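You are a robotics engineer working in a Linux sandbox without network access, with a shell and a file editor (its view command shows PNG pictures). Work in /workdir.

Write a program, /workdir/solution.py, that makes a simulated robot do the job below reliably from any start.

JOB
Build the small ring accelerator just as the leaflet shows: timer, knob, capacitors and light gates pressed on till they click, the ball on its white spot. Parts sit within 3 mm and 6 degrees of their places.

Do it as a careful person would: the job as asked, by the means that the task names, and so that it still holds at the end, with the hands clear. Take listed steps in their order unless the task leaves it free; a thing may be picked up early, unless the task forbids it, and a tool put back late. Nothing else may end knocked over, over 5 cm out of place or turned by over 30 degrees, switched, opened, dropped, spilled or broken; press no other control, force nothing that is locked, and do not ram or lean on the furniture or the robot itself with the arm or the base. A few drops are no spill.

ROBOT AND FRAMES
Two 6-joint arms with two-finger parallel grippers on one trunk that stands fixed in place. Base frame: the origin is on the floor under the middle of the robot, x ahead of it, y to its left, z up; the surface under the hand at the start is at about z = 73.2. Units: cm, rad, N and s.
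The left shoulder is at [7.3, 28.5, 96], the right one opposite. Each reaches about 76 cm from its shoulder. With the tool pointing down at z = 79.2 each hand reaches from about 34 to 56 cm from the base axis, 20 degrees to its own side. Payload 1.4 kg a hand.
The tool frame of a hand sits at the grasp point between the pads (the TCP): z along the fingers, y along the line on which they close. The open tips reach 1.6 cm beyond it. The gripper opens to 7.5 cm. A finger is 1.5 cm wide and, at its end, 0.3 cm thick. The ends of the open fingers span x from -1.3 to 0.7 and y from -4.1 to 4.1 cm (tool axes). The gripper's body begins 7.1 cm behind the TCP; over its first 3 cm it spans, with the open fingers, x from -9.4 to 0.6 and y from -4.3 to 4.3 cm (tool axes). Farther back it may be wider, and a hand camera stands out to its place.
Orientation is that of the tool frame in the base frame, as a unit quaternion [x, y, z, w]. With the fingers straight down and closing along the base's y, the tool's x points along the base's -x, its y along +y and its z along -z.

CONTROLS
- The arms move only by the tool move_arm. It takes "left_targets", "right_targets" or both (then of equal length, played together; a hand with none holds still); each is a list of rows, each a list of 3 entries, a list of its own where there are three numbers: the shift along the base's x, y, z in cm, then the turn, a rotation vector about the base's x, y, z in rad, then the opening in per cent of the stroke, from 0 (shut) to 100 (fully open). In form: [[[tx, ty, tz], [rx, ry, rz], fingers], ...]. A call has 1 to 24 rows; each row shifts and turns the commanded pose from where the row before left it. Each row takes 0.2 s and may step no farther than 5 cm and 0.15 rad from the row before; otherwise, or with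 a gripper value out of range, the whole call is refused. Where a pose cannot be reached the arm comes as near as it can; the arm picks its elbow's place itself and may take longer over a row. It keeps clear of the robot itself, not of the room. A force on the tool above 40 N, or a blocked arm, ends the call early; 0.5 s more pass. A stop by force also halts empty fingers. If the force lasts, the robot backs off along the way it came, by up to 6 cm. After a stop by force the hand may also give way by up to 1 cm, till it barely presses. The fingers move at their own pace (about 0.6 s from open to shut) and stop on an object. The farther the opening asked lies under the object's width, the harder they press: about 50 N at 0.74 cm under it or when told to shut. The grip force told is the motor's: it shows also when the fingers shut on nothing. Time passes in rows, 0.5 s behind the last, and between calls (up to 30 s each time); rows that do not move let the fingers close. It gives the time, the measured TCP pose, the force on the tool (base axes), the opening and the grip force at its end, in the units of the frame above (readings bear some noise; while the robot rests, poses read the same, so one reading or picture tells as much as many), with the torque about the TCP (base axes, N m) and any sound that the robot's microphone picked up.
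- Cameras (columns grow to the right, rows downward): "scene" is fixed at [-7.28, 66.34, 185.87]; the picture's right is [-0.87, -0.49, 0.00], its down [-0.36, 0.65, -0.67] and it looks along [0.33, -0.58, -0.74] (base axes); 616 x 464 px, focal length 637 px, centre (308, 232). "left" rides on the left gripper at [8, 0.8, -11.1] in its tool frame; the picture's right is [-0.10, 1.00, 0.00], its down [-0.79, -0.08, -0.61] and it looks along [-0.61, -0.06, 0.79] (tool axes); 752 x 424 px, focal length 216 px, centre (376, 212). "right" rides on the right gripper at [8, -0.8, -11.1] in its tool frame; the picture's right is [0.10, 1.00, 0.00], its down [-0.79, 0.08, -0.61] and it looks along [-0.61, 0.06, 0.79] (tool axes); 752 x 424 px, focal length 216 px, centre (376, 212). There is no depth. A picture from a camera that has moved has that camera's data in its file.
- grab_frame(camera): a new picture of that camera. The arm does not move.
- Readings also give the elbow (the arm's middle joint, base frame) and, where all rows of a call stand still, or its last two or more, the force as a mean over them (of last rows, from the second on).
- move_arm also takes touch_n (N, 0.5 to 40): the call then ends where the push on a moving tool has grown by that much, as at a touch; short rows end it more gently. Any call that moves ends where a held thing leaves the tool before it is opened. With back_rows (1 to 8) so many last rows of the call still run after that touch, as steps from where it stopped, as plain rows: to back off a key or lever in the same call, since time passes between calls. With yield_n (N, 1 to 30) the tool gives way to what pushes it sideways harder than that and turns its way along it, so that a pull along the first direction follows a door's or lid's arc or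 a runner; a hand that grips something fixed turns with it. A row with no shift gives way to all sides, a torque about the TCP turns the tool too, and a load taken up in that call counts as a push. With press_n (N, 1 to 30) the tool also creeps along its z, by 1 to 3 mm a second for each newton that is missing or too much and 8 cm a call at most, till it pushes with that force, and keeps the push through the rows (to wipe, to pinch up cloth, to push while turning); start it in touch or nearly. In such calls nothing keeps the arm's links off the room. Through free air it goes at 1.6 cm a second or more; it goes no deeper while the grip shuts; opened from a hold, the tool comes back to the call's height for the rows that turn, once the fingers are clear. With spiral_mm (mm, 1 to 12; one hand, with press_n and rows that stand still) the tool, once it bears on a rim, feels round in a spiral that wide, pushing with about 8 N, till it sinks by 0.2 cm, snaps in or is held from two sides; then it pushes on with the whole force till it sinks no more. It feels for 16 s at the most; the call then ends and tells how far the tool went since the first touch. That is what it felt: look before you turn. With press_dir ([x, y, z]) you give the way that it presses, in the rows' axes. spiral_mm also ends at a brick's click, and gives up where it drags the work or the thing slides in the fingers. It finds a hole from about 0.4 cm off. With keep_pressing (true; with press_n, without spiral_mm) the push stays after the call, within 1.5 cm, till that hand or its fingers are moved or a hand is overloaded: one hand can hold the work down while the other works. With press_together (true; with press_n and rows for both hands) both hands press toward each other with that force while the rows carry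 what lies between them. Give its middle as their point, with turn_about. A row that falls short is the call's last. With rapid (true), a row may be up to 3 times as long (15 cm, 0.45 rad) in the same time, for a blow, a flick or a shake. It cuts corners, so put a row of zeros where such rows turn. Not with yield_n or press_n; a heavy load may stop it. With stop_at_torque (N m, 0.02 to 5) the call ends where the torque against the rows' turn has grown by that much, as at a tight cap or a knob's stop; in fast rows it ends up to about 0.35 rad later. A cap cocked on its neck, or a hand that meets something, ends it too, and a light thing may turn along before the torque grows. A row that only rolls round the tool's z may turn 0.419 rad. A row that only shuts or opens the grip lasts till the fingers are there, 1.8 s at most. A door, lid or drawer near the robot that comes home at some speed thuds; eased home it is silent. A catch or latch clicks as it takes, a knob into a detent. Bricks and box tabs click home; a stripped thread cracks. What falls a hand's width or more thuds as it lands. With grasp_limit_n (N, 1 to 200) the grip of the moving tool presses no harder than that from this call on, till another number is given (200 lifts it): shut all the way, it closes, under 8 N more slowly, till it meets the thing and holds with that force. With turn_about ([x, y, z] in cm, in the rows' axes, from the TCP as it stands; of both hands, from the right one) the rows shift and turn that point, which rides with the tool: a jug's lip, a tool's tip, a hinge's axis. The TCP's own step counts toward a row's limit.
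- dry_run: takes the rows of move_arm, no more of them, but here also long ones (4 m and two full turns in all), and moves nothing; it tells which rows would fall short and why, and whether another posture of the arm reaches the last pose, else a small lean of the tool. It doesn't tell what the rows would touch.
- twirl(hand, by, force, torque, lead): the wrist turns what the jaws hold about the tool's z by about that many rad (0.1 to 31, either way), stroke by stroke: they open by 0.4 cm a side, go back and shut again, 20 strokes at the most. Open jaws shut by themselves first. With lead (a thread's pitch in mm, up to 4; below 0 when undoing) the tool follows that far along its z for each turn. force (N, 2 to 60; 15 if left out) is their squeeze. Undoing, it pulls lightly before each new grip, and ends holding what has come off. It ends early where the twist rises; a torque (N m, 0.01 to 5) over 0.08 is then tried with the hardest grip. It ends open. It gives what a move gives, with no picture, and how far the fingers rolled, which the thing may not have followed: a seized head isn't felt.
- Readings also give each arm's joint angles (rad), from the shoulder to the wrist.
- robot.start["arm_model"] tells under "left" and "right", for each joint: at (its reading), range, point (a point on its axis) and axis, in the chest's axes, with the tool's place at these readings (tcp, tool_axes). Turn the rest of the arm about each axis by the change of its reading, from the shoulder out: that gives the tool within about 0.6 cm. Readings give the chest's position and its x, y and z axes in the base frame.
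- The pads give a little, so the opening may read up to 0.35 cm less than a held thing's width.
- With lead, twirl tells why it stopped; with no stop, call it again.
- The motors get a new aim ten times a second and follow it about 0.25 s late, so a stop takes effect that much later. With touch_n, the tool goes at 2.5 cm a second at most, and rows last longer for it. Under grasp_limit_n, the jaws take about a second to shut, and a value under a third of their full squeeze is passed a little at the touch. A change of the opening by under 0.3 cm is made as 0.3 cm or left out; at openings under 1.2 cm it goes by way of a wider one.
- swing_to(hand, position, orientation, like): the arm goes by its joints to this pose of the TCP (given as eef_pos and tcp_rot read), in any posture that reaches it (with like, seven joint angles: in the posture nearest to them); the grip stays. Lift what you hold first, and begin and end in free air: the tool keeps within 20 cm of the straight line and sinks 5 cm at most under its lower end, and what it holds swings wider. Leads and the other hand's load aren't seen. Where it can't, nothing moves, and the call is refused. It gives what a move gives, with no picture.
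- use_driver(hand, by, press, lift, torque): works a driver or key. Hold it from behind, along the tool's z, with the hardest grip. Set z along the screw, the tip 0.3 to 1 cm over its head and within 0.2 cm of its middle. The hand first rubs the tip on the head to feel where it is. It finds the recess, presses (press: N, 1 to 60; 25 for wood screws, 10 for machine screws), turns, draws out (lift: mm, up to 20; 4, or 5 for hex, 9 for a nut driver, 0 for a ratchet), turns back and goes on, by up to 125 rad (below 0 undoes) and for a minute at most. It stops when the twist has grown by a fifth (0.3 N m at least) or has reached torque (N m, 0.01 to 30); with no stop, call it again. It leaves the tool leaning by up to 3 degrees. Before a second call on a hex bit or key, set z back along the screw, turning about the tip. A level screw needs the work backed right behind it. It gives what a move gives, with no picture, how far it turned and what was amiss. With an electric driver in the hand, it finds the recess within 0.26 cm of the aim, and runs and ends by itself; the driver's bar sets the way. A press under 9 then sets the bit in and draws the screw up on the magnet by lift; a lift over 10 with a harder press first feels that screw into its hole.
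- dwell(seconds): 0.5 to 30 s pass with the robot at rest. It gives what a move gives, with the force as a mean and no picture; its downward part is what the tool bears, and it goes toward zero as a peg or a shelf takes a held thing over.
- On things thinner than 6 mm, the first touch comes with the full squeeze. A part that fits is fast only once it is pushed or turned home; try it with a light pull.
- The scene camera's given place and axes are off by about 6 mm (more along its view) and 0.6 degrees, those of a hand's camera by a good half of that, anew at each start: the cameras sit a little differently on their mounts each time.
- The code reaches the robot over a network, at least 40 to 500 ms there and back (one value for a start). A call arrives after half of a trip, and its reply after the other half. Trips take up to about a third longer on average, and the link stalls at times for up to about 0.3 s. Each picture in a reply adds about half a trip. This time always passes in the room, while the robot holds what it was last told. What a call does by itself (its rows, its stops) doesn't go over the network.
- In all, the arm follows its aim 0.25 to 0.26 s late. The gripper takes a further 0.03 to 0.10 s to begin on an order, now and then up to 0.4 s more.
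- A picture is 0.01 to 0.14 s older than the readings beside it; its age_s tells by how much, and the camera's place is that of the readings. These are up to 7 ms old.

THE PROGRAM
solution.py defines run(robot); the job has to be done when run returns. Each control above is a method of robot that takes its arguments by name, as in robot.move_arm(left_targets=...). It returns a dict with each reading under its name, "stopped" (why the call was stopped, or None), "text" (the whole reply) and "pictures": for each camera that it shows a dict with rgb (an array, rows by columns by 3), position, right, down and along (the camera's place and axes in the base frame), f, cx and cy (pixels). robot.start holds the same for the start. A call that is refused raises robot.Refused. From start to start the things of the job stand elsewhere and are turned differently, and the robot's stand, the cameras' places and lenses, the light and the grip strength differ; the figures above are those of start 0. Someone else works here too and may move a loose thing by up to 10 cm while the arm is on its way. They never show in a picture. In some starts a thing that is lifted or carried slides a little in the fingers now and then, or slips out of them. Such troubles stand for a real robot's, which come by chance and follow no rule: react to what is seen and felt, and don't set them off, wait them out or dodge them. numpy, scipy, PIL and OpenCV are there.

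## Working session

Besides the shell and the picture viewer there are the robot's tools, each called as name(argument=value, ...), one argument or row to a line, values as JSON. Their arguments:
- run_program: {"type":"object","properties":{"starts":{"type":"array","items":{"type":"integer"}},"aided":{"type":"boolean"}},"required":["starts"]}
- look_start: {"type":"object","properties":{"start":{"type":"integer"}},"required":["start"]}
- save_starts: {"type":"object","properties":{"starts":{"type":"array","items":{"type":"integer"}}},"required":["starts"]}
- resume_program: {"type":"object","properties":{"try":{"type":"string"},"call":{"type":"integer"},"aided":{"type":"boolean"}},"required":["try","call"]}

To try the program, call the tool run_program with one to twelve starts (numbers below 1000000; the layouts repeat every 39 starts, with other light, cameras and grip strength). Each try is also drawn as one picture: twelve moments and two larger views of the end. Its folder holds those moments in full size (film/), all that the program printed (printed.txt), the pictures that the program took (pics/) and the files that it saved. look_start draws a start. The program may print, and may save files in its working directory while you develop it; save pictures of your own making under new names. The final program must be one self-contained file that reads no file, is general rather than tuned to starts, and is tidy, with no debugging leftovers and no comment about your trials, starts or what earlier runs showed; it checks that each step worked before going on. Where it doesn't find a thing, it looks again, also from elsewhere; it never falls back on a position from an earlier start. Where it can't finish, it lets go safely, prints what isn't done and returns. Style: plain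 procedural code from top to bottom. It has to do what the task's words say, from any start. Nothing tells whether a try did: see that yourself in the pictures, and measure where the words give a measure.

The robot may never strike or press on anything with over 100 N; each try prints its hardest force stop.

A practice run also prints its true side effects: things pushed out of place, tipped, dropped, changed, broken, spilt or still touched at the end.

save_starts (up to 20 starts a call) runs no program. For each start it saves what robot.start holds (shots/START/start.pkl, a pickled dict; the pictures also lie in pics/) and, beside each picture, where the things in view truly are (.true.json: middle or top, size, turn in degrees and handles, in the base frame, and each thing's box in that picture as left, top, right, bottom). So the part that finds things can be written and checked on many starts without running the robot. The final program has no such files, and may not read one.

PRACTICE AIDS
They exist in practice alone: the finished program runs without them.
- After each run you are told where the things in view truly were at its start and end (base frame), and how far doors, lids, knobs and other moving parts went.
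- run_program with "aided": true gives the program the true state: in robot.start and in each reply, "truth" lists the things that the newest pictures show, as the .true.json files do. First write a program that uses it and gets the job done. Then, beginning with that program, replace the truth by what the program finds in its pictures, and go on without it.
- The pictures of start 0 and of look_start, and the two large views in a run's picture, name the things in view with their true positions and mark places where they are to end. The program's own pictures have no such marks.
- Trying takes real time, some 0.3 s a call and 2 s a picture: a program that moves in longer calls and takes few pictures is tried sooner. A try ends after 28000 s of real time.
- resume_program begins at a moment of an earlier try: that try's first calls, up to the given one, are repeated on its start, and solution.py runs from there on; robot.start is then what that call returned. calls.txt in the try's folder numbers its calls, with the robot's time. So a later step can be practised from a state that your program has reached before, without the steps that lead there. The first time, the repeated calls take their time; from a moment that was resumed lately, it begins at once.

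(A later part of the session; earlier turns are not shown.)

```bash
cd /workdir; cat src/2_shapes.py; cat src/6_plan.py
```

```text
# ---------------------------------------------------------------- shapes
# A shape is a set of edge samples, for fitting it to pictures, and of convex solids, for
# hidden edges, silhouettes and clearances. Patches are solids of another colour.

def sketch(step=0.2):
    return Record(samples=[], solids=[], patches=[], step=step)


def add_edge(s, a, b, weight=1.0, drawn=0, radius=0.0):
    """A straight edge, a drawn line or, with a radius, one flank of a cylinder."""
    a, b = np.array(a, float), np.array(b, float)
    n = max(1, round(norm(b - a) / s.step))
    for t in (np.arange(n) + 0.5) / n:
        s.samples.append(np.r_[a + (b - a) * t, unit(b - a), radius, drawn, weight])


def add_path(s, points, weight=1.0, closed=True):
    for a, b in zip(points, points[1:] + points[:1] if closed else points[1:]):
        add_edge(s, a, b, weight)


def add_arc(s, T, radius, start=0.0, end=2 * PI, weight=1.0, drawn=0):
    n = max(8, int((end - start) * radius / s.step))
    for at in T @ turn("z", start + (end - start) * (np.arange(n) + 0.5) / n) @ shift(x=radius):
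        s.samples.append(np.r_[at[:3, 3], at[:3, 1], 0, drawn, weight])


def rectangle(x0, x1, y0, y1, z):
    return [(x0, y0, z), (x1, y0, z), (x1, y1, z), (x0, y1, z)]


def block(x0, x1, y0, y1, z0, z1):
    return np.array(rectangle(x0, x1, y0, y1, z0) + rectangle(x0, x1, y0, y1, z1), float)


def cylinder(T, radius, height):
    ring = (turn("z", np.arange(12) * PI / 6) @ shift(x=radius))[:, :3, 3]
    return carry(T, np.r_[ring, ring + [0, 0, height]])


def add_box(s, *limits, foot=1.0, solid=True):
    corners = block(*limits)
    add_path(s, list(corners[:4]), foot)
    add_path(s, list(corners[4:]))
    for a, b in zip(corners[:4], corners[4:]):
        add_edge(s, a, b)
    if solid:
        s.solids.append(corners)


def add_drum(s, T, radius, height, top=1.0, foot=1.0, own_colour=True):
    add_arc(s, T, radius, weight=foot)
    add_arc(s, T @ shift(z=height), radius, weight=top)
    for side in (-1, 1):
        add_edge(s, *carry(T, [(0, 0, 0), (0, 0, height)]), radius=side * radius)
    s.solids.append(cylinder(T, radius, height))
    if not own_colour:
        s.patches.append((s.solids[-1], None))


def add_eyelet(s, x, y, radius, height):
    add_drum(s, shift(x, y), radius, height, foot=0.5)
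    for z in (0, height):
        add_arc(s, shift(x, y, z), 0.325)


def finished(s):
    rows = np.array([row for row in s.samples if row[8] > 0]).reshape(-1, 9)
    planes = [np.unique(ConvexHull(solid).equations.round(5), axis=0) for solid in s.solids]
    return Record(points=rows[:, :3], tangents=rows[:, 3:6], traits=rows[:, 6:] * [1, 1, s.step],
                  solids=s.solids, planes=planes, patches=s.patches)


def joined(members):
    """One shape from several, each with its pose."""
    return Record(points=np.concatenate([carry(T, s.points) for s, T in members]),
                  tangents=np.concatenate([s.tangents @ T[:3, :3].T for s, T in members]),
                  traits=np.concatenate([s.traits for s, _ in members]),
                  solids=[carry(T, solid) for s, T in members for solid in s.solids],
                  planes=[planes @ inverse(T) for s, T in members for planes in s.planes], patches=[])


BOARD_HALF, MAT_HALF = (17.6, 12.8), (19.41, 49.92)
PINS = [(a * x, b * y) for x, y in ((3.8, 10.7), (6.2, 10.7), (15.7, 1.2)) for a in (-1, 1) for b in (-1, 1)]
PIN_HEIGHT, SOCKET_HEIGHT, TRACK_HEIGHT, EYELET_HEIGHT, TIMER_HEIGHT, SHAFT_X = 1.9, 0.6, 2.57, 0.57, 2.35, 1.94


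def board_shape(outline_only=False):
    s = sketch(0.3)
    x, y = BOARD_HALF
    add_box(s, -x, x, -y, y, MAT_TOP - BOARD_TOP, 0, foot=0)
    if outline_only:
        return finished(s)
    for side in (-1, 1):
        for radius in (6.32, 9.72):
            add_edge(s, (-5, side * radius, 0), (5, side * radius, 0), drawn=1)
            add_arc(s, shift(x=5 * side) @ turn("z", -side * PI / 2), radius, 0, PI, drawn=1)
        add_path(s, rectangle(-2.18, 2.18, side * 10.83, side * 12.2, 0))
    for pin in PINS:
        add_drum(s, shift(*pin), 0.3, PIN_HEIGHT - 0.3, top=0, foot=0)
        s.solids[-1] = cylinder(shift(*pin), 0.3, PIN_HEIGHT)
    for x, half in ((0, 3.56), (-7.6, 1.46), (7.6, 1.46)):
        x0, x1, y = x - half, x + half, 2.36
        add_box(s, x0, x1, -y, y, 0, SOCKET_HEIGHT, solid=False)
        add_box(s, x0 + 0.3, x1 - 0.3, 0.3 - y, y - 0.3, 0, SOCKET_HEIGHT, solid=False)
        for wall in ((x0, x0 + 0.3, -y, y), (x1 - 0.3, x1, -y, y), (x0, x1, -y, 0.3 - y), (x0, x1, y - 0.3, y)):
            s.solids.append(block(*wall, 0, SOCKET_HEIGHT))
    return finished(s)


def mat_shape():
    s = sketch(1.0)
    x, y = MAT_HALF
    add_path(s, rectangle(-x, x, -y, y, 0))
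    return finished(s)


PROFILE = [(-1.6, 0), (-1.6, TRACK_HEIGHT), (-0.78, TRACK_HEIGHT), (-0.44, 1.92),
           (0.44, 1.92), (0.78, TRACK_HEIGHT), (1.6, TRACK_HEIGHT), (1.6, 0)]
PROFILE_WEIGHTS = (0.5, 1, 1, 0.5, 0.5, 1, 1, 0.5)


def track_solids(a, b):
    """The two walls and the floor of the track between two of its cross-sections."""
    return [np.array([end[i] for end in (a, b) for i in piece]) for piece in ((0, 1, 2, 3), (4, 5, 6, 7), (0, 3, 4, 7))]


def coil_shape():
    s = sketch()
    axis = shift(z=2.6) @ turn("y", PI / 2)
    for side in (-1, 1):
        inner, outer = ([(side * x, y, z) for y, z in PROFILE] for x in (1.8, 4.95))
        add_path(s, outer)
        for a, b, weight in zip(inner, outer, PROFILE_WEIGHTS):
            add_edge(s, a, b, weight)
        s.solids += track_solids(inner, outer) + [block(side * 3.8 - 0.55, side * 3.8 + 0.55, -2.3, -1.6, 0, EYELET_HEIGHT)]
        add_drum(s, axis @ shift(z=side * 1.5), 2.3, side * 0.3)
        add_eyelet(s, side * 3.8, -2.7, 0.88, EYELET_HEIGHT)
        add_drum(s, shift(-3.5, side * 1.21, TRACK_HEIGHT), 0.17, 0.55, top=0, foot=0, own_colour=False)
    add_drum(s, axis @ shift(z=-1.5), 2.0, 3.0, top=0, foot=0, own_colour=False)
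    return finished(s)


def curve_shape():
    """A quarter circle of track, with its origin in its own middle."""
    s = sketch()
    angles = np.linspace(0.0075, PI / 2 - 0.0075, 13)
    for (y, z), weight in zip(PROFILE, PROFILE_WEIGHTS):
        add_arc(s, shift(z=z), 8 + y, angles[0], angles[-1], weight)
    sections = [list(carry(T, [(8 + y, 0, z) for y, z in PROFILE])) for T in turn("z", angles)]
    for a, b in zip(sections, sections[1:]):
        s.solids += track_solids(a, b)
    for end, order in ((0, [0, 1, 2]), (-1, [1, 0, 2])):
        add_path(s, sections[end])
        add_eyelet(s, *np.array([10.7, 1.2])[order[:2]], 0.88, EYELET_HEIGHT)
        s.solids.append(block(9.4, 10.3, 0.65, 1.75, 0, EYELET_HEIGHT)[:, order])
    return joined([(finished(s), inverse(CURVE_MIDDLE))])


CURVE_MIDDLE = turn("z", PI / 4) @ shift(x=8)


def clip_shape():
    s = sketch(0.15)
    add_box(s, -0.6, 0.6, -0.72, 0.72, 0, 3.28, foot=0.5)
    for side in (-1, 1):
        add_eyelet(s, side * 1.2, 0, 0.82, 0.72)
    return finished(s)


def gate_shape():
    s = sketch(0.15)
    add_box(s, -0.65, 0.65, -1.7, 1.7, 1.36, 2.78)
    add_arc(s, shift(z=2.81), 0.28, weight=0.5)
    s.patches.append((cylinder(shift(z=2.8), 0.4, 0), None))
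    for side in (-1, 1):
        add_box(s, -0.62, 0.62, side * 0.82, side * 1.69, 0.91, 1.36)
        add_drum(s, shift(y=side * 1.21), 0.41, 0.91, top=0)
    return finished(s)


def capacitor_shape():
    s = sketch()
    add_box(s, -1.1, 1.1, -2, 2, 0, 3.4)
    s.patches += [(np.array(rectangle(-0.7, 0.7, -1.6, 1.6, 3.4)), None)]
    return finished(s)


def timer_shape():
    s = sketch()
    add_box(s, -3.2, 3.2, -2, 2, 0, TIMER_HEIGHT, foot=0.7)
    display = rectangle(-2.8, 0.6, -0.4, 1.2, TIMER_HEIGHT)
    add_path(s, display)
    s.patches += [(np.array(rectangle(-2.8, 0.6, -1.7, -0.6, TIMER_HEIGHT)), None), (np.array(display), (0, 0, 1))]
    add_drum(s, shift(SHAFT_X, 0, TIMER_HEIGHT), 0.6, 0.23, foot=0, own_colour=False)
    add_drum(s, shift(SHAFT_X, 0, TIMER_HEIGHT + 0.23), 0.27, 1.2, top=0, foot=0, own_colour=False)
    return finished(s)


def knob_shape():
    s = sketch(0.12)
    add_drum(s, shift(), 0.97, 1.7, foot=0.7)
    s.patches.append((cylinder(shift(), 0.3, 0), (0, 0, -1)))
    return finished(s)


BALL_RADIUS = 0.7


def ball_shape():
    """The bright part of the mirror ball. Each sample stands for the outline in one direction."""
    s = sketch(0.12)
    directions = [(turn("z", 2.4 * k) @ turn("y", np.arccos(1 - (k + 0.5) / 30)))[:3, 2] for k in range(60)]
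    s.samples = [np.r_[0, 0, 0.22, d, 0.52, 2, 0.6] for d in directions]
    s.solids.append(0.54 * np.array(directions) + [0, 0, 0.22])
    return finished(s)


def disc_shape():
    s = sketch()
    add_drum(s, shift(), 2.1, 0.7, foot=0.5)
    return finished(s)


FINGER_TIP = 1.55
FINGER_SECTIONS = np.array([(FINGER_TIP, -0.73, 0.3), (-1.1, -2.55, 0.76), (-4.9, -5.2, 2.35), (-6.2, -9.4, 2.55)])


def finger_shape(side):
    """One finger in the tool's frame with the gripper shut; sections are z, far x and thickness."""
    s = sketch(0.15)
    flank = [(0.6, side * y, z) for z, _, y in FINGER_SECTIONS]
    add_path(s, flank, closed=False)
    add_path(s, [(0.6, side * 0.33, -5.35), (0.6, -side * 0.06, FINGER_TIP), flank[0]], closed=False)
    add_path(s, [(0.6, -side * 0.06, FINGER_TIP), (-0.73, 0, FINGER_TIP), (-4.71, 0, -4.3)], closed=False)
    sections = [rectangle(x, 0.6, side * 0.02, side * y, z) for z, x, y in FINGER_SECTIONS]
    for section in sections[1:]:
        section[1] = (0.6, side * 0.3, section[1][2])
    s.solids = [np.array(a + b) for a, b in zip(sections, sections[1:])]
    return finished(s)


def palm_shape():
    s = sketch()
    s.solids = [block(-9.4, 0.6, -4.7, 4.7, -10.1, -6.0), cylinder(shift(-4.4, 0, -22), 3.4, 12)]
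    return finished(s)


FINGERS = {side: finger_shape(side) for side in (-1, 1)}
PALM = palm_shape()
BARE_BOARD = board_shape()
MAT_EDGE = mat_shape()


def gripper_shape(opening):
    return joined([(PALM, shift())] + [(FINGERS[side], shift(y=side * opening / 2)) for side in (-1, 1)])


# ---------------------------------------------------------------- the kit

def rest_pose(shape, middle, down):
    """How a shape comes to lie when it is laid with this direction down, its middle over the origin."""
    corners = np.concatenate(shape.solids)
    planes = ConvexHull(corners).equations
    down = unit(np.array(down, float))
    for _ in range(9):
        down = planes[(-(planes @ np.r_[middle, 1]) / np.maximum(planes[:, :3] @ down, 1e-9)).argmin(), :3]
    level = np.eye(3)[abs(down).argmin()]
    T = pose((0, 0, 0), [np.cross(np.cross(down, level), down), np.cross(level, down), -down]) @ shift(*-np.array(middle))
    return shift(z=-carry(T, corners)[:, 2].min()) @ T


def pinches(axis, width, spots, cost=0.0, frame=np.eye(4), step=10):
    """Grasps across an axis at some spots, from all round it: tool pose, width and cost."""
    across = {"x": turn("z", PI / 2), "y": shift(), "z": turn("x", PI / 2)}[axis]
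    return [(frame @ shift(*spot) @ across @ turn("x", flip) @ turn("y", angle) @ shift(x, 0, depth - FINGER_TIP), width, cost + extra)
            for spot in spots for flip in (0, PI) for angle in np.arange(0, 360, step) * DEG
            for x, depth, extra in ((0.25, 0.9, 0), (0.15, 0.5, 0.3), (-0.15, 0.4, 0.6))]


def make_kind(name, colour, shape, middle, grasps, places, turns=1, downs=((0, 0, -1),), engage=0.0, clicks=False, drop=0.0, berth=0.0):
    """A kind of part.

    It looks the same after so many turns about z and goes home over the length engage. It may be let
    go up to drop above its place, and is kept a berth along its x while it passes its neighbours.
    """
    others = [down for down in np.r_[np.eye(3), -np.eye(3)[2 * (turns > 1):]] if tuple(down) not in downs]
    tools, widths, costs = (np.array(column) for column in zip(*grasps)) if grasps else ([], [], [])
    return Record(name=name, colour=colour, shape=shape, middle=np.array(middle, float), places=places,
                  tools=tools, widths=widths, costs=costs, twins=turn("z", np.arange(turns) * 2 * PI / turns),
                  rests=np.array([rest_pose(shape, middle, down) for down in [*downs, *others]]), usual_rests=len(downs),
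                  radius=norm(np.concatenate(shape.solids) - middle).max(), engage=engage, clicks=clicks, drop=drop, berth=berth)


def coil_kind(colour, yaw):
    grasps = (pinches("y", 4.6, [(0, 0, 2.9)]) + pinches("y", 3.2, [(-3.1, 0, 1.8), (3.1, 0, 1.8)], 1.5)
              + pinches("z", 4.6, [(0, 0, 2.6)], 1))
    return make_kind(colour + " coil", colour, coil_shape(), (0, -0.1, 2.0), grasps, [turn("z", yaw) @ shift(y=-8)], engage=PIN_HEIGHT)


def curve_kind():
    grasps = []
    for angle, cost in ((0, 0), (-15, 0.7), (15, 0.7), (-30, 1.8), (30, 1.8)):
        frame = shift(x=-8) @ turn("z", angle * DEG) @ shift(x=8)
        grasps += pinches("x", 3.2, [(0, 0, 1.5)], cost, frame)
    places = [shift(x) @ turn("z", k * PI / 2) @ CURVE_MIDDLE for k, x in enumerate((5, -5, -5, 5))]
    return make_kind("track curve", "grey", curve_shape(), (-0.7, 0, 1.2), grasps + pinches("z", TRACK_HEIGHT, [(0, 0, 1.3)], 1),
                     places, engage=TRACK_HEIGHT, berth=0.15)


def ball_kind():
    kind = make_kind("ball", "pale", ball_shape(), (0, 0, 0), [], [shift(3.5, -8, 1.92 + BALL_RADIUS)], 24, drop=0.6)
    kind.tools = np.array([turn("y", PI) @ shift(x, 0, depth - FINGER_TIP) for x, depth in ((0.05, 0.38), (-0.25, 0.3))])
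    kind.widths, kind.costs = np.full(2, 2 * BALL_RADIUS), np.array([0, 1.5])
    kind.twins = np.concatenate([kind.twins @ turn("y", pitch * DEG) for pitch in range(-50, 31, 10)])
    kind.rests = shift(z=[BALL_RADIUS])
    return kind


SIDEWAYS = ((1, 0, 0), (0, 0, -1))
TIMER = make_kind("timer", "purple", timer_shape(), (0, 0, 1.2),
                  pinches("y", 4, [(0, 0, 1.6)]) + pinches("y", 4, [(-1.5, 0, 1.6), (1.5, 0, 1.6)], 1)
                  + pinches("x", 6.4, [(0, 0, 1.6)], 1) + pinches("z", TIMER_HEIGHT, [(-0.5, 0, 1.2)], 1),
                  [shift()], engage=SOCKET_HEIGHT, clicks=True)
CAPACITOR = make_kind("capacitor", "red", capacitor_shape(), (0, 0, 1.7),
                      pinches("y", 4, [(0, 0, 1.8)]) + pinches("y", 4, [(x, 0, z) for x in (-0.5, 0.5) for z in (1.8, 2.6)], 0.3, step=5)
                      + pinches("x", 2.2, [(0, 0, 2.2)]) + pinches("z", 3.4, [(0, 0, 1.7)], 0.3),
                      [shift(x=-7.6), shift(x=7.6)], 2, SIDEWAYS, SOCKET_HEIGHT, True)
KNOB = make_kind("knob", "pale", knob_shape(), (0, 0, 0.85), pinches("y", 1.94, [(0, 0, 1.1)]) + pinches("z", 1.7, [(0, 0, 0.85)], 1),
                 [shift(SHAFT_X, 0, TIMER_HEIGHT + 0.23)], 24, engage=1.2, clicks=True)
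ORANGE_COIL, BLUE_COIL, CURVE, BALL = coil_kind("orange", 0), coil_kind("blue", PI), curve_kind(), ball_kind()
CLIP = make_kind("lock clip", "yellow", clip_shape(), (0, 0, 1.2),
                 pinches("x", 1.2, [(0, 0, 2.4)]) + pinches("y", 1.44, [(0, 0, 2.4)]) + pinches("x", 1.2, [(0, 0, 2.8)], 0.3)
                 + pinches("y", 1.44, [(0, 0, 2.85)], 0.3) + pinches("z", 3.28, [(0, 0, 1.64)], 1),
                 [shift(x, y, EYELET_HEIGHT) @ turn("z", 0 if y else PI / 2)
                  for x, y in ((-5, -10.7), (5, -10.7), (-5, 10.7), (5, 10.7), (-15.7, 0), (15.7, 0))],
                 2, engage=PIN_HEIGHT - EYELET_HEIGHT)
GATE = make_kind("light gate", "dark", gate_shape(), (0, 0, 1.75),
                 pinches("y", 3.4, [(0, 0, 2.05)]) + pinches("y", 3.4, [(x, 0, 2.15) for x in (-0.45, -0.2, 0.2, 0.45)], 0.4, step=5)
                 + pinches("x", 1.3, [(0, 0, 2.2)]) + pinches("z", 2.78, [(x, y, 1.39) for x in (-0.3, 0.3) for y in (-1.21, 1.21)], 2),
                 [shift(-3.5, -8, TRACK_HEIGHT), shift(3.5, 8, TRACK_HEIGHT)], 2, SIDEWAYS, 0.55, True)
DISC = make_kind("green disc", "lime", disc_shape(), (0, 0, 0.3), [], [], 24)
STEPS = [CAPACITOR, TIMER, KNOB, BLUE_COIL, ORANGE_COIL, CURVE, CLIP, GATE, BALL]


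# ---------------------------------------------------------------- planning
# A move takes one part with one grasp either to its place or to a stop on the mat.

MARGINS = np.array([(0.2, np.inf), (0.4, 1.5), (0.8, 0.5), (1.6, 0.2)])
STOP_COST = 3.0
PLAY = {"take": 1.0, "fetch": 2.2, "stop": 1.0, "place": 0.6}
# To fetch a far part the jaws may meet it askew; it turns to lie flat between them.
SKEWS = [(shift(z=1) @ turn("z", roll * DEG) @ turn("x", lean * DEG) @ shift(z=-1), 1 + np.hypot(roll, lean) / 8)
         for roll in (-24, -12, 0, 12, 24) for lean in (-24, -12, 0, 12, 24) if 0 < np.hypot(roll, lean) < 30]


def relief_levels(part):
    heights = relief(part)
    return np.array([widened(heights, margin) for margin in MARGINS[:, 0]])


def opened_hands(arm, openings):
    shut = hand_cloud(arm, 0)
    return shut + np.minimum(openings, STROKE)[:, None, None] * (hand_cloud(arm, 1) - shut)


def posture_costs(arm, kind, tools, q, purpose):
    """Joints near their limits and leaning tools are poor; at a place, so is a slanting view."""
    costs = 8 * (0.16 - slack(q)).clip(0)
    if purpose != "place":
        return costs + 0.4 * np.arccos(-tools[:, 2, 2].clip(-1, 1)) ** 2
    lean = np.arccos(-tools[:, 2, 2].clip(-1, 1))
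    slant = np.arccos(tools[:, 2, :3] @ unit(arm.mount[:3, 3]))
    return costs + (lean / (0.3 if kind.clicks else 0.5)) ** 2 + 1.5 * slant ** 2


def viable_grasps(kind, T, purpose, skew=np.eye(4)):
    """The twins and grasps that come from above and clear both the part itself and its ground."""
    own = np.full(RELIEF_SIZE, MAT_TOP - 0.4, np.float32)
    raise_relief(own, kind.shape, T)
    tools = (T @ kind.twins)[:, None] @ (kind.tools @ skew)
    twin, grasp = np.nonzero((tools[..., 2, 2] < -0.45) & (abs(tools[..., 2, 1]) < 0.3))
    free = headroom(own, carry(tools[twin, grasp], opened_hands(world.arms[0], kind.widths[grasp] + PLAY[purpose]))) > 0
    return twin[free], grasp[free]


def grasp_costs(kind, T, levels, purpose, skew=np.eye(4), viable=None):
    """For each arm and grasp: its cost on a part with pose T, and on which twin of that pose."""
    twin, grasp = viable or viable_grasps(kind, T, purpose, skew)
    tools = (T @ kind.twins)[twin] @ kind.tools[grasp] @ skew
    costs = np.full((2, len(kind.twins), len(kind.tools)), np.inf)
    for arm, table in zip(world.arms, costs):
        q, raised = joints_for(arm, np.array([tools, shift(z=2 + kind.engage) @ tools]))
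        k = np.flatnonzero((slack(q) > 0.04) & (slack(raised) > 0.03))
        if len(k):
            points = carry(tools[k], opened_hands(arm, kind.widths[grasp[k]] + PLAY[purpose]))
            rooms = headroom(levels, points)
            cost = posture_costs(arm, kind, tools[k], q[k], purpose) + 3 * (0.4 - rooms[0]).clip(0)
            cost += np.where(rooms < 0.12, MARGINS[:, 1:], 0).sum(0)
            table[twin[k], grasp[k]] = np.where(headroom(levels[-1], arm_cloud(arm, q[k])) > 0.5, cost, np.inf)
    return costs.min(1), costs.argmin(1)


def stops_for(kind, rest, levels):
    """Poses in which a part can be set down on free bits of the mat."""
    free = (levels[0] < MAT_TOP + 0.05) & on_mat(RELIEF_X, RELIEF_Y, 0.5)
    room = cv2.distanceTransform(free.astype(np.uint8), cv2.DIST_L2, 5) * GRAIN
    stops, points = [], kind.shape.points[::2]
    for arms in (world.arms, world.arms[1:]):
        away = np.max([abs(np.hypot(RELIEF_X - arm.base[0, 3], RELIEF_Y - arm.base[1, 3]) - 36) for arm in arms], 0)
        merit = np.where(room > 2.5, np.minimum(room, kind.radius + 5) - 0.3 * (away - 4).clip(0), -np.inf)
        for _ in range(5):
            cell = np.unravel_index(merit.argmax(), merit.shape)
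            if np.isfinite(merit[cell]):
                x, y = RELIEF_X[cell], RELIEF_Y[cell]
                merit[np.hypot(RELIEF_X - x, RELIEF_Y - y) < 4] = -np.inf
                poses = shift(x, y, MAT_TOP) @ turn("z", np.arange(0, 360 / len(kind.twins), 30) * DEG) @ rest
                clouds = carry(poses, points)
                stops += list(poses[(headroom(levels[2], clouds) > -0.1) & on_mat(clouds[..., 0], clouds[..., 1], 0.3).all(1)])
    return stops


def rests_of(kind):
    """The ways in which a part may be set down; any will do for a kind that has been upset."""
    return kind.rests if kind.name in world.upset else kind.rests[:kind.usual_rests]


def free_places(kind):
    return [place for place in kind.places if all(part.place is not place for part in world.parts)]


def plan_move(part, places):
    """The first move of the cheapest way to bring a part to one of the places or, without any, out of the way."""
    kind, levels = part.kind, relief_levels(part)
    ways = [(*grasp_costs(kind, part.pose, levels, "take"), np.eye(4), 0.0)]
    if (ways[0][0] + kind.costs + part.blame).min() > 3:
        ways += [(*grasp_costs(kind, part.pose, levels, "fetch", skew), skew, cost) for skew, cost in SKEWS]
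    offers = np.array([costs + extra for costs, _, _, extra in ways])
    taking = offers.min(0) + kind.costs + part.blame
    if not np.isfinite(taking).any():
        return None
    ends = [board_pose() @ shift(z=kind.drop) @ place for place in places]
    tables = [grasp_costs(kind, T, levels, "place") for T in ends]
    totals = np.array([costs for costs, _ in tables] + [np.full(taking.shape, np.inf)])
    stop_cost = STOP_COST + part.stops
    if (taking + totals).min() > taking.min() + totals.min() + stop_cost + 0.5 or not np.isfinite(totals).any():
        for rest in rests_of(kind):
            viable = viable_grasps(kind, shift(30, 0, MAT_TOP) @ rest, "stop")
            stops = [T for T in stops_for(kind, rest, levels) if places or norm(T[:2, 3] - part.pose[:2, 3]) > 8]
            tables += [grasp_costs(kind, T, levels, "stop", viable=viable) for T in stops]
            ends += stops
        at_stops = np.array([costs for costs, _ in tables[len(places):]]).reshape(-1, *taking.shape)
        direct = totals[:-1]
        onward = np.full(len(at_stops), np.inf if places else 0.0)
        for _ in range(4):
            totals = np.concatenate([direct, at_stops + stop_cost + onward[:, None, None], totals[-1:]])
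            onward = np.minimum(onward, (at_stops + kind.costs + totals.min(0)).min((1, 2)))
    end, a, g = np.unravel_index((taking + totals).argmin(), totals.shape)
    if not np.isfinite(taking[a, g] + totals[end, a, g]):
        return None
    _, twins, skew, askew = ways[offers[:, a, g].argmin()]
    twin_here, twin_there = kind.twins[twins[a, g]], kind.twins[tables[end][1][a, g]]
    return Record(part=part, arm=world.arms[a], index=(a, g), grasp=twin_here @ kind.tools[g], skew=skew,
                  width=kind.widths[g], play=PLAY["fetch" if askew else "take"], twin=twin_there @ inverse(twin_here),
                  place=places[end] if end < len(places) else None, end=ends[end], cost=taking[a, g] + totals[end, a, g])


def blame_for(move):
    """What a move that fails adds to the cost of its grasp and of those like it."""
    kind, (a, g) = move.part.kind, move.index
    unlike = norm(((kind.twins @ kind.tools[g])[:, None] - kind.tools)[..., :3, :].reshape(len(kind.twins), -1, 12)).min(0)
    return np.outer(np.where(np.arange(2) == a, 1, 0.3), np.exp(-unlike ** 2))


def in_the_way(part):
    """The nearest loose part of the kit without which this one could be moved."""
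    others = [other for other in world.parts if other is not part and other.pose is not None and other.kind.places]
    for other in sorted(others, key=lambda other: norm(other.pose[:3, 3] - part.pose[:3, 3]))[:4]:
        T, other.pose = other.pose, None
        move = plan_move(part, free_places(part.kind))
        other.pose = T
        if move is not None:
            return other
    return None


def stop_for_load(arm):
    """The best stop for the part as it sits in the hand."""
    kind = Record(**{**vars(arm.load.kind), "tools": inverse(arm.in_hand)[None], "widths": np.array([arm.width])})
    levels, a, offers = relief_levels(arm.load), int(arm is world.arms[1]), []
    for rest in rests_of(kind):
        viable = viable_grasps(kind, shift(30, 0, MAT_TOP) @ rest, "stop")
        for T in stops_for(kind, rest, levels):
            costs, twins = grasp_costs(kind, T, levels, "stop", viable=viable)
            offers.append((costs[a, 0], T @ kind.twins[twins[a, 0]]))
    cost, T = min(offers, key=lambda offer: offer[0], default=(np.inf, None))
    if not np.isfinite(cost):
        raise Trouble("there is no room to set the part down")
    return T
```

```bash
cd /workdir; cat src/3_fit.py
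```

```text
# ---------------------------------------------------------------- fitting shapes to pictures
# A search is a list of (reach, tolerance) in pixels, from coarse to fine.

NARROW = ((4, 1.5), (3, 1), (3, 0.7))
MEDIUM = ((8, 4), (5, 2)) + NARROW[1:]
WIDE = ((20, 8), (12, 5)) + MEDIUM


def project(view, points):
    """The pixels of points in the camera's frame."""
    return points[..., :2] / np.maximum(points[..., 2:], 1e-3) * view.focal + view.centre


def inside(view, pixels, border=0):
    return ((pixels >= border) & (pixels <= view.size - 1 - border)).all(-1)


def hidden(shape, eye, points, margin):
    """Which of the points the shape, grown by the margin, hides from the eye."""
    rays = points - eye
    lengths, directions = norm(rays), unit(rays)
    result = np.zeros(len(points), bool)
    for solid, planes in zip(shape.solids, shape.planes):
        middle = solid.mean(0) - eye
        radius = norm(solid - eye - middle).max() + 2 * max(margin, 0)
        along = directions @ middle
        k = np.flatnonzero((middle @ middle - along ** 2 < radius ** 2) & (along - radius < lengths) & ~result)
        if len(k):
            rate = rays[k] @ planes[:, :3].T
            cut = (margin - planes[:, 3] - planes[:, :3] @ eye) / np.where(abs(rate) < 1e-9, 1e-9, rate)
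            entering = rate <= -1e-9
            result[k] = np.where(entering, cut, 0).max(1).clip(0) < np.where(entering, 1, cut).min(1).clip(None, 1)
    return result


def outline(shape, eye):
    """The samples and their tangents, with those of round faces moved to the outline."""
    sight = eye - shape.points
    tangents = shape.tangents.copy()
    ball = shape.traits[:, 1] == 2
    tangents[ball] = unit(np.cross(tangents[ball], sight[ball]))
    sight -= tangents * (sight * tangents).sum(1, keepdims=True)
    radius = shape.traits[:, :1]
    sine = (abs(radius) / np.maximum(norm(sight), 1e-6)[:, None]).clip(0, 1)
    sight = unit(sight)
    return shape.points + abs(radius) * sine * sight + radius * np.sqrt(1 - sine ** 2) * np.cross(tangents, sight), tangents


def visible_edges(view, shape, T, screens=()):
    """The samples in sight when the shape has pose T in the camera's frame; screens may hide them."""
    eye = inverse(T)[:3, 3]
    points, tangents = outline(shape, eye)
    seen = carry(T, points)
    k = np.flatnonzero((seen[:, 2] > 2) & inside(view, project(view, seen), 5))
    for screen, at in screens:
        back = inverse(at)
        k = k[~hidden(screen, back[:3, 3], carry(back, seen[k]), 0.12)]
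    k = k[~hidden(shape, eye, points[k], -0.025)]
    pixels = project(view, seen[k])
    along = 100 * (project(view, seen[k] + 0.01 * tangents[k] @ T[:3, :3].T) - pixels)
    weights = np.minimum(norm(along) * shape.traits[k, 2] / 3, 1)
    return Record(pose=T, points=points[k], pixels=pixels, normals=unit(along[:, ::-1] * [-1, 1]),
                  weights=weights, drawn=shape.traits[k, 1] == 1)


def pixels_at(image, at):
    return cv2.remap(image, at.astype(np.float32), None, cv2.INTER_LINEAR, borderMode=cv2.BORDER_REPLICATE)


def peaks(response, steps, scale):
    """The offsets and the strengths of the four highest peaks in each row."""
    a, b, c = response[:, :-2], response[:, 1:-1], response[:, 2:]
    offsets = steps[1:-1] + 0.5 * (steps[1] - steps[0]) * (a - c) / np.minimum(a - 2 * b + c, -1e-6)
    strengths = np.where((b > a) & (b >= c), b, 0) / scale
    best = np.argsort(-strengths, axis=1)[:, :4]
    return np.take_along_axis(offsets, best, 1), np.take_along_axis(strengths, best, 1)


def edge_candidates(image, edges, reach):
    """The edges of an image that lie across each sample."""
    steps = np.arange(-reach - 2, reach + 2.01, 0.5)
    profile = 0
    for aside in (-1, 0, 1):
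        centres = edges.pixels + aside * edges.normals[:, ::-1] * [1, -1]
        at = (centres[:, None] + steps[:, None] * edges.normals[:, None]).astype(np.float32)
        profile = profile + cv2.remap(image, at, None, cv2.INTER_CUBIC, borderMode=cv2.BORDER_REPLICATE) / 3
    slope = norm(profile[:, 5:-3] + profile[:, 6:-2] - profile[:, 3:-5] - profile[:, 2:-6]) / 3
    light = profile.sum(2)
    before, here, after = light[:, :-8], light[:, 4:-4], light[:, 8:]
    dip = 0.3 * ((np.minimum(before, after) - here).clip(0) + (before + after - 2 * here).clip(0))
    level = (light[:, 3:-7] + light[:, 7:-3]) / 6
    return peaks(np.where(edges.drawn[:, None], dip, slope), steps[4:-4], 2.2 * level + 0.03)


def fit_edges(view, shape, T, doubt, screens=(), search=MEDIUM, start=None, finder=None):
    """Fits a shape whose pose in the camera's frame is T with covariance doubt.

    Gives the fitted pose, the share of the edges that were found, and what they tell of the pose.
    """
    prior = np.linalg.inv(doubt)
    fit = Record(pose=T if start is None else start, score=0.0, information=np.zeros((6, 6)), support=0.0)
    for reach, tolerance in search:
        edges = visible_edges(view, shape, fit.pose, screens)
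        if len(edges.points) < 8:
            return Record(pose=T, score=0.0, information=np.zeros((6, 6)), support=0.0)
        offsets, strengths = (finder or partial(edge_candidates, view.light))(edges, reach)
        merit = np.sqrt(np.minimum(strengths / 0.15, 1).clip(0)) * (strengths > 0.012)
        rows = np.arange(len(offsets))
        for _ in range(5):
            seen = carry(fit.pose, edges.points)
            misses = offsets - ((project(view, seen) - edges.pixels) * edges.normals).sum(1)[:, None]
            match = merit * np.exp(-0.5 * np.minimum((misses / tolerance) ** 2, 50))
            best = match.argmax(1)
            weights = edges.weights * match[rows, best]
            depth = seen[:, 2:]
            pull = np.c_[edges.normals, -(edges.normals * seen[:, :2]).sum(1, keepdims=True) / depth]
            pull = (pull * view.focal / depth) @ fit.pose[:3, :3]
            jacobian = np.c_[pull, np.cross(edges.points, pull)]
            weighted = jacobian.T * weights / max(tolerance, 1) ** 2
            fit.information = weighted @ jacobian
            step = np.linalg.solve(fit.information + prior, weighted @ misses[rows, best] - prior @ gap(T, fit.pose))
            fit.pose = fit.pose @ nudge(step)
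        fit.support = weights.sum()
        fit.score = fit.support / edges.weights.sum()
    return fit


def convex_mask(view, solids, T, mask, value=1, corner=(0, 0)):
    """Paints solids, with pose T in the camera's frame, into a mask that begins at a corner of the picture."""
    for solid in solids:
        seen = carry(T, solid)
        if seen[:, 2].max() > 1:
            seen[:, 2] = seen[:, 2].clip(1)
            hull = cv2.convexHull(np.round((project(view, seen) - corner) * 16).astype(np.int32))
            cv2.fillConvexPoly(mask, hull, value, cv2.LINE_8, 4)
    return mask


def grown(mask, radius):
    return cv2.dilate(mask, cv2.getStructuringElement(cv2.MORPH_ELLIPSE, (2 * radius + 1,) * 2))


def camera_of(picture):
    return pose(picture["position"], np.transpose([picture["right"], picture["down"], picture["along"]]))


def make_view(arm, picture):
    """A hand camera's picture in linear light, with its calibrated pose."""
    rgb = np.asarray(picture["rgb"])[:, :, :3]
    return Record(arm=arm, q=arm.q, pose=camera_at(arm, arm.q), opening=arm.opening, shades=None, gripper=None,
                  light=cv2.GaussianBlur((rgb.astype(np.float32) / 255) ** 2.2, (0, 0), 0.5),
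                  focal=picture["f"], centre=np.array([picture["cx"], picture["cy"]]) - 0.5,
                  size=np.array(rgb.shape[1::-1]))


def gripper_screen(view):
    return gripper_shape(view.opening), inverse(calibration(view.arm)[1])


def gripper_mask(view):
    if view.gripper is None:
        shape, T = gripper_screen(view)
        view.gripper = grown(convex_mask(view, shape.solids, T, np.zeros(view.size[::-1], np.uint8)), 3) > 0
    return view.gripper


CELL = 0.5
GROUND_X, GROUND_Y = np.meshgrid(np.arange(5, 90, CELL), np.arange(-105, 80, CELL))


def ground_map(view, image, z):
    """The image as it lies on the level plane at z, and where that plane is in good sight."""
    seen = carry(inverse(view.pose), np.dstack([GROUND_X, GROUND_Y, np.full(GROUND_X.shape, z)]))
    at = project(view, seen).clip(-9, 9999).astype(np.float32)
    shown = cv2.remap((~gripper_mask(view)).astype(np.uint8), at, None, cv2.INTER_NEAREST) > 0
    steep = norm(seen) < 2.8 * (view.pose[2, 3] - z)
    return cv2.remap(image, at, None, cv2.INTER_NEAREST), shown & steep & (seen[..., 2] > 1)


def balanced(inner, outer):
    return inner / inner.sum() - outer / outer.sum()


def best_place(ground, pattern, yaws, allowed):
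    """The score and the pose at which a pattern, a function of x and y, best matches a ground map."""
    x, y = np.meshgrid(*[np.arange(-52, 53) * CELL] * 2)
    best = (-np.inf, None)
    for yaw in yaws:
        template = pattern(x * np.cos(yaw) + y * np.sin(yaw), y * np.cos(yaw) - x * np.sin(yaw))
        scores = np.where(allowed, cv2.filter2D(ground, -1, template, borderType=cv2.BORDER_CONSTANT), -1)
        at = np.unravel_index(scores.argmax(), scores.shape)
        if scores[at] > best[0]:
            best = scores[at], shift(GROUND_X[at], GROUND_Y[at]) @ turn("z", yaw)
    return best


# ---------------------------------------------------------------- calibration
# One Kalman filter holds both arms' errors and the places of the board and the mat.

def find_camera_mount(arm, view):
    """Places the camera relative to the fingers that it shows."""
    shape, T = gripper_screen(view)
    doubt = spread(0.5, 0.45 * DEG)
    fit = fit_edges(view, shape, T, restated(doubt, inverse(T)), search=WIDE)
    if fit.score > 0.5:
        arm.mount = inverse(fit.pose)
        information = adjoint(arm.mount).T @ fit.information @ adjoint(arm.mount) / 4
        mount = arm.slot[12:18]
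        world.doubt[np.ix_(mount, mount)] = np.linalg.inv(np.linalg.inv(doubt) + information) + spread(0.02, 0.05 * DEG)


def forecast(view, landmark, state):
    """A landmark's pose in the camera's frame, and how it depends on the filter's state."""
    def seen(x):
        return inverse(camera_at(view.arm, view.q, x)) @ landmark_pose(landmark, x)

    T = seen(state)
    jacobian = np.zeros((6, len(state)))
    for k in np.r_[view.arm.slot, landmark.slot]:
        other = state.copy()
        other[k] += 1e-4
        jacobian[:, k] = gap(T, seen(other)) / 1e-4
    return T, jacobian


def arm_noise(T):
    """What the calibration cannot explain, for a thing with pose T in the camera's frame."""
    return restated(spread(0.06, 0.13 * DEG), inverse(T))


def learn(view, landmark, fit):
    """Updates the filter with a fit of a landmark, unless the two disagree."""
    noise = np.linalg.inv(fit.information + np.eye(6) * 1e-3) + arm_noise(fit.pose)
    state = world.state
    for _ in range(3):
        T, jacobian = forecast(view, landmark, state)
        surprise = gap(T, fit.pose) + jacobian @ (state - world.state)
        weight = np.linalg.inv(jacobian @ world.doubt @ jacobian.T + noise)
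        gain = world.doubt @ jacobian.T @ weight
        state = world.state + gain @ surprise
    note("learn", view.arm.name, "mat" if landmark is MAT else "board", round(fit.score, 2), round(fit.support), "chi", round(surprise @ weight @ surprise, 1), state[landmark.slot])
    if surprise @ weight @ surprise > 60:
        return False
    world.state = state
    world.doubt = world.doubt - gain @ jacobian @ world.doubt
    world.doubt = (world.doubt + world.doubt.T) / 2 + np.diag(np.r_[ERROR_SPREAD, ERROR_SPREAD, np.zeros(6)] * 0.004) ** 2
    view.pose = camera_at(view.arm, view.q)
    return True


def unsettle(landmark, length, angle):
    """Allows for a landmark lying elsewhere than the filter has it."""
    world.doubt[landmark.slot, landmark.slot] += np.square([length, length, angle])


def expected(view, landmark):
    T, jacobian = forecast(view, landmark, world.state)
    return T, jacobian @ world.doubt @ jacobian.T + arm_noise(T)


def warmth_of(view):
    """Redness against greenness, which tells wood from mat whatever the shadows."""
    red, green, _ = np.moveaxis(cv2.GaussianBlur(view.light, (0, 0), 1) + 0.004, 2, 0)
    return np.log(red / green).clip(-0.5, 0.5)


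def warm_edges(view):
    return partial(edge_candidates, np.dstack([warmth_of(view) + 1] * 3))


def track_mat(view, screens):
    """Calibrates on the edges of the mat, as far as they are in sight."""
    T, doubt = expected(view, MAT)
    rough = fit_edges(view, MAT_EDGE, T, 6 * doubt, screens, WIDE[1:3], finder=warm_edges(view))
    fit = fit_edges(view, MAT_EDGE, rough.pose, restated(spread(0.5, 2 * DEG), inverse(T)), screens, NARROW[1:])
    return fit.score > 0.75 and fit.support > 25 and learn(view, MAT, fit)


def track_board(view, screens=()):
    """Fits the board, with what is built on it, near its known place; None if it is not there."""
    T, doubt = expected(view, BOARD)
    screens = [gripper_screen(view), *screens]
    fits = []
    for widen, search in ((2, MEDIUM), (30, WIDE)):
        if all(fit.score < 0.62 for fit in fits):
            rough = fit_edges(view, world.built, T, widen * doubt, screens, search)
            fits.append(fit_edges(view, world.built, rough.pose, spread(0.5, 2 * DEG), screens, NARROW[1:]))
    fit = max(fits, key=lambda f: f.score)
    show("board", view, world.built, fit, screens)
    return fit if fit.score > 0.54 and fit.support > 40 and learn(view, BOARD, fit) else None


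def search_board(view):
    """Looks for the board anywhere in the view: a wooden rectangle with mat around it."""
    ground, shown = ground_map(view, warmth_of(view), BOARD_TOP)

    def plank(x, y):
        beyond = np.maximum(abs(x) - BOARD_HALF[0], abs(y) - BOARD_HALF[1])
        return balanced(beyond < 0, (beyond > 0) & (beyond < 3))

    score, place = best_place(ground * shown, plank, np.arange(0, PI, 3 * DEG), shown)
    note("board search", score)
    if score < 0.25:
        return None
    T, screens = inverse(view.pose) @ shift(z=BOARD_TOP) @ place, [gripper_screen(view)]
    doubt = spread(2.0, 4 * DEG)
    rough = fit_edges(view, board_shape(True), T, doubt, screens, WIDE[:3], finder=warm_edges(view))
    if world.board_known and (inverse(view.pose @ rough.pose) @ board_pose())[0, 0] < 0:
        rough.pose = rough.pose @ turn("z", PI)
    fit = max((fit_edges(view, world.built, rough.pose, doubt, screens, search) for search in (WIDE[1:], MEDIUM)),
              key=lambda f: f.score)
    show("search", view, world.built, fit, screens)
    if fit.score < 0.54 or fit.support < 150:
        return None
    if not world.board_known:
        marks = project(view, carry(fit.pose, [(x, y, 0) for x in (-1.6, -0.8, 0, 0.8, 1.6) for y in (11.5, -11.5)]))
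        u, v = marks.round().astype(int).clip(0, view.size - 1).T
        signs = (colour_mask(view, "blue")[v, u] * 1 - colour_mask(view, "orange")[v, u]) * inside(view, marks)
        vote = signs[::2].sum() - signs[1::2].sum()
        if abs(vote) < 3:
            return None
        if vote < 0:
            fit = fit_edges(view, world.built, fit.pose @ turn("z", PI), doubt, screens, NARROW)
    elif learn(view, BOARD, fit):
        return fit
    T = view.pose @ fit.pose
    world.state[BOARD.slot] = T[0, 3], T[1, 3], np.arctan2(T[1, 0], T[0, 0])
    unsettle(BOARD, 10, 0.3)
    return fit if learn(view, BOARD, fit) else None
```

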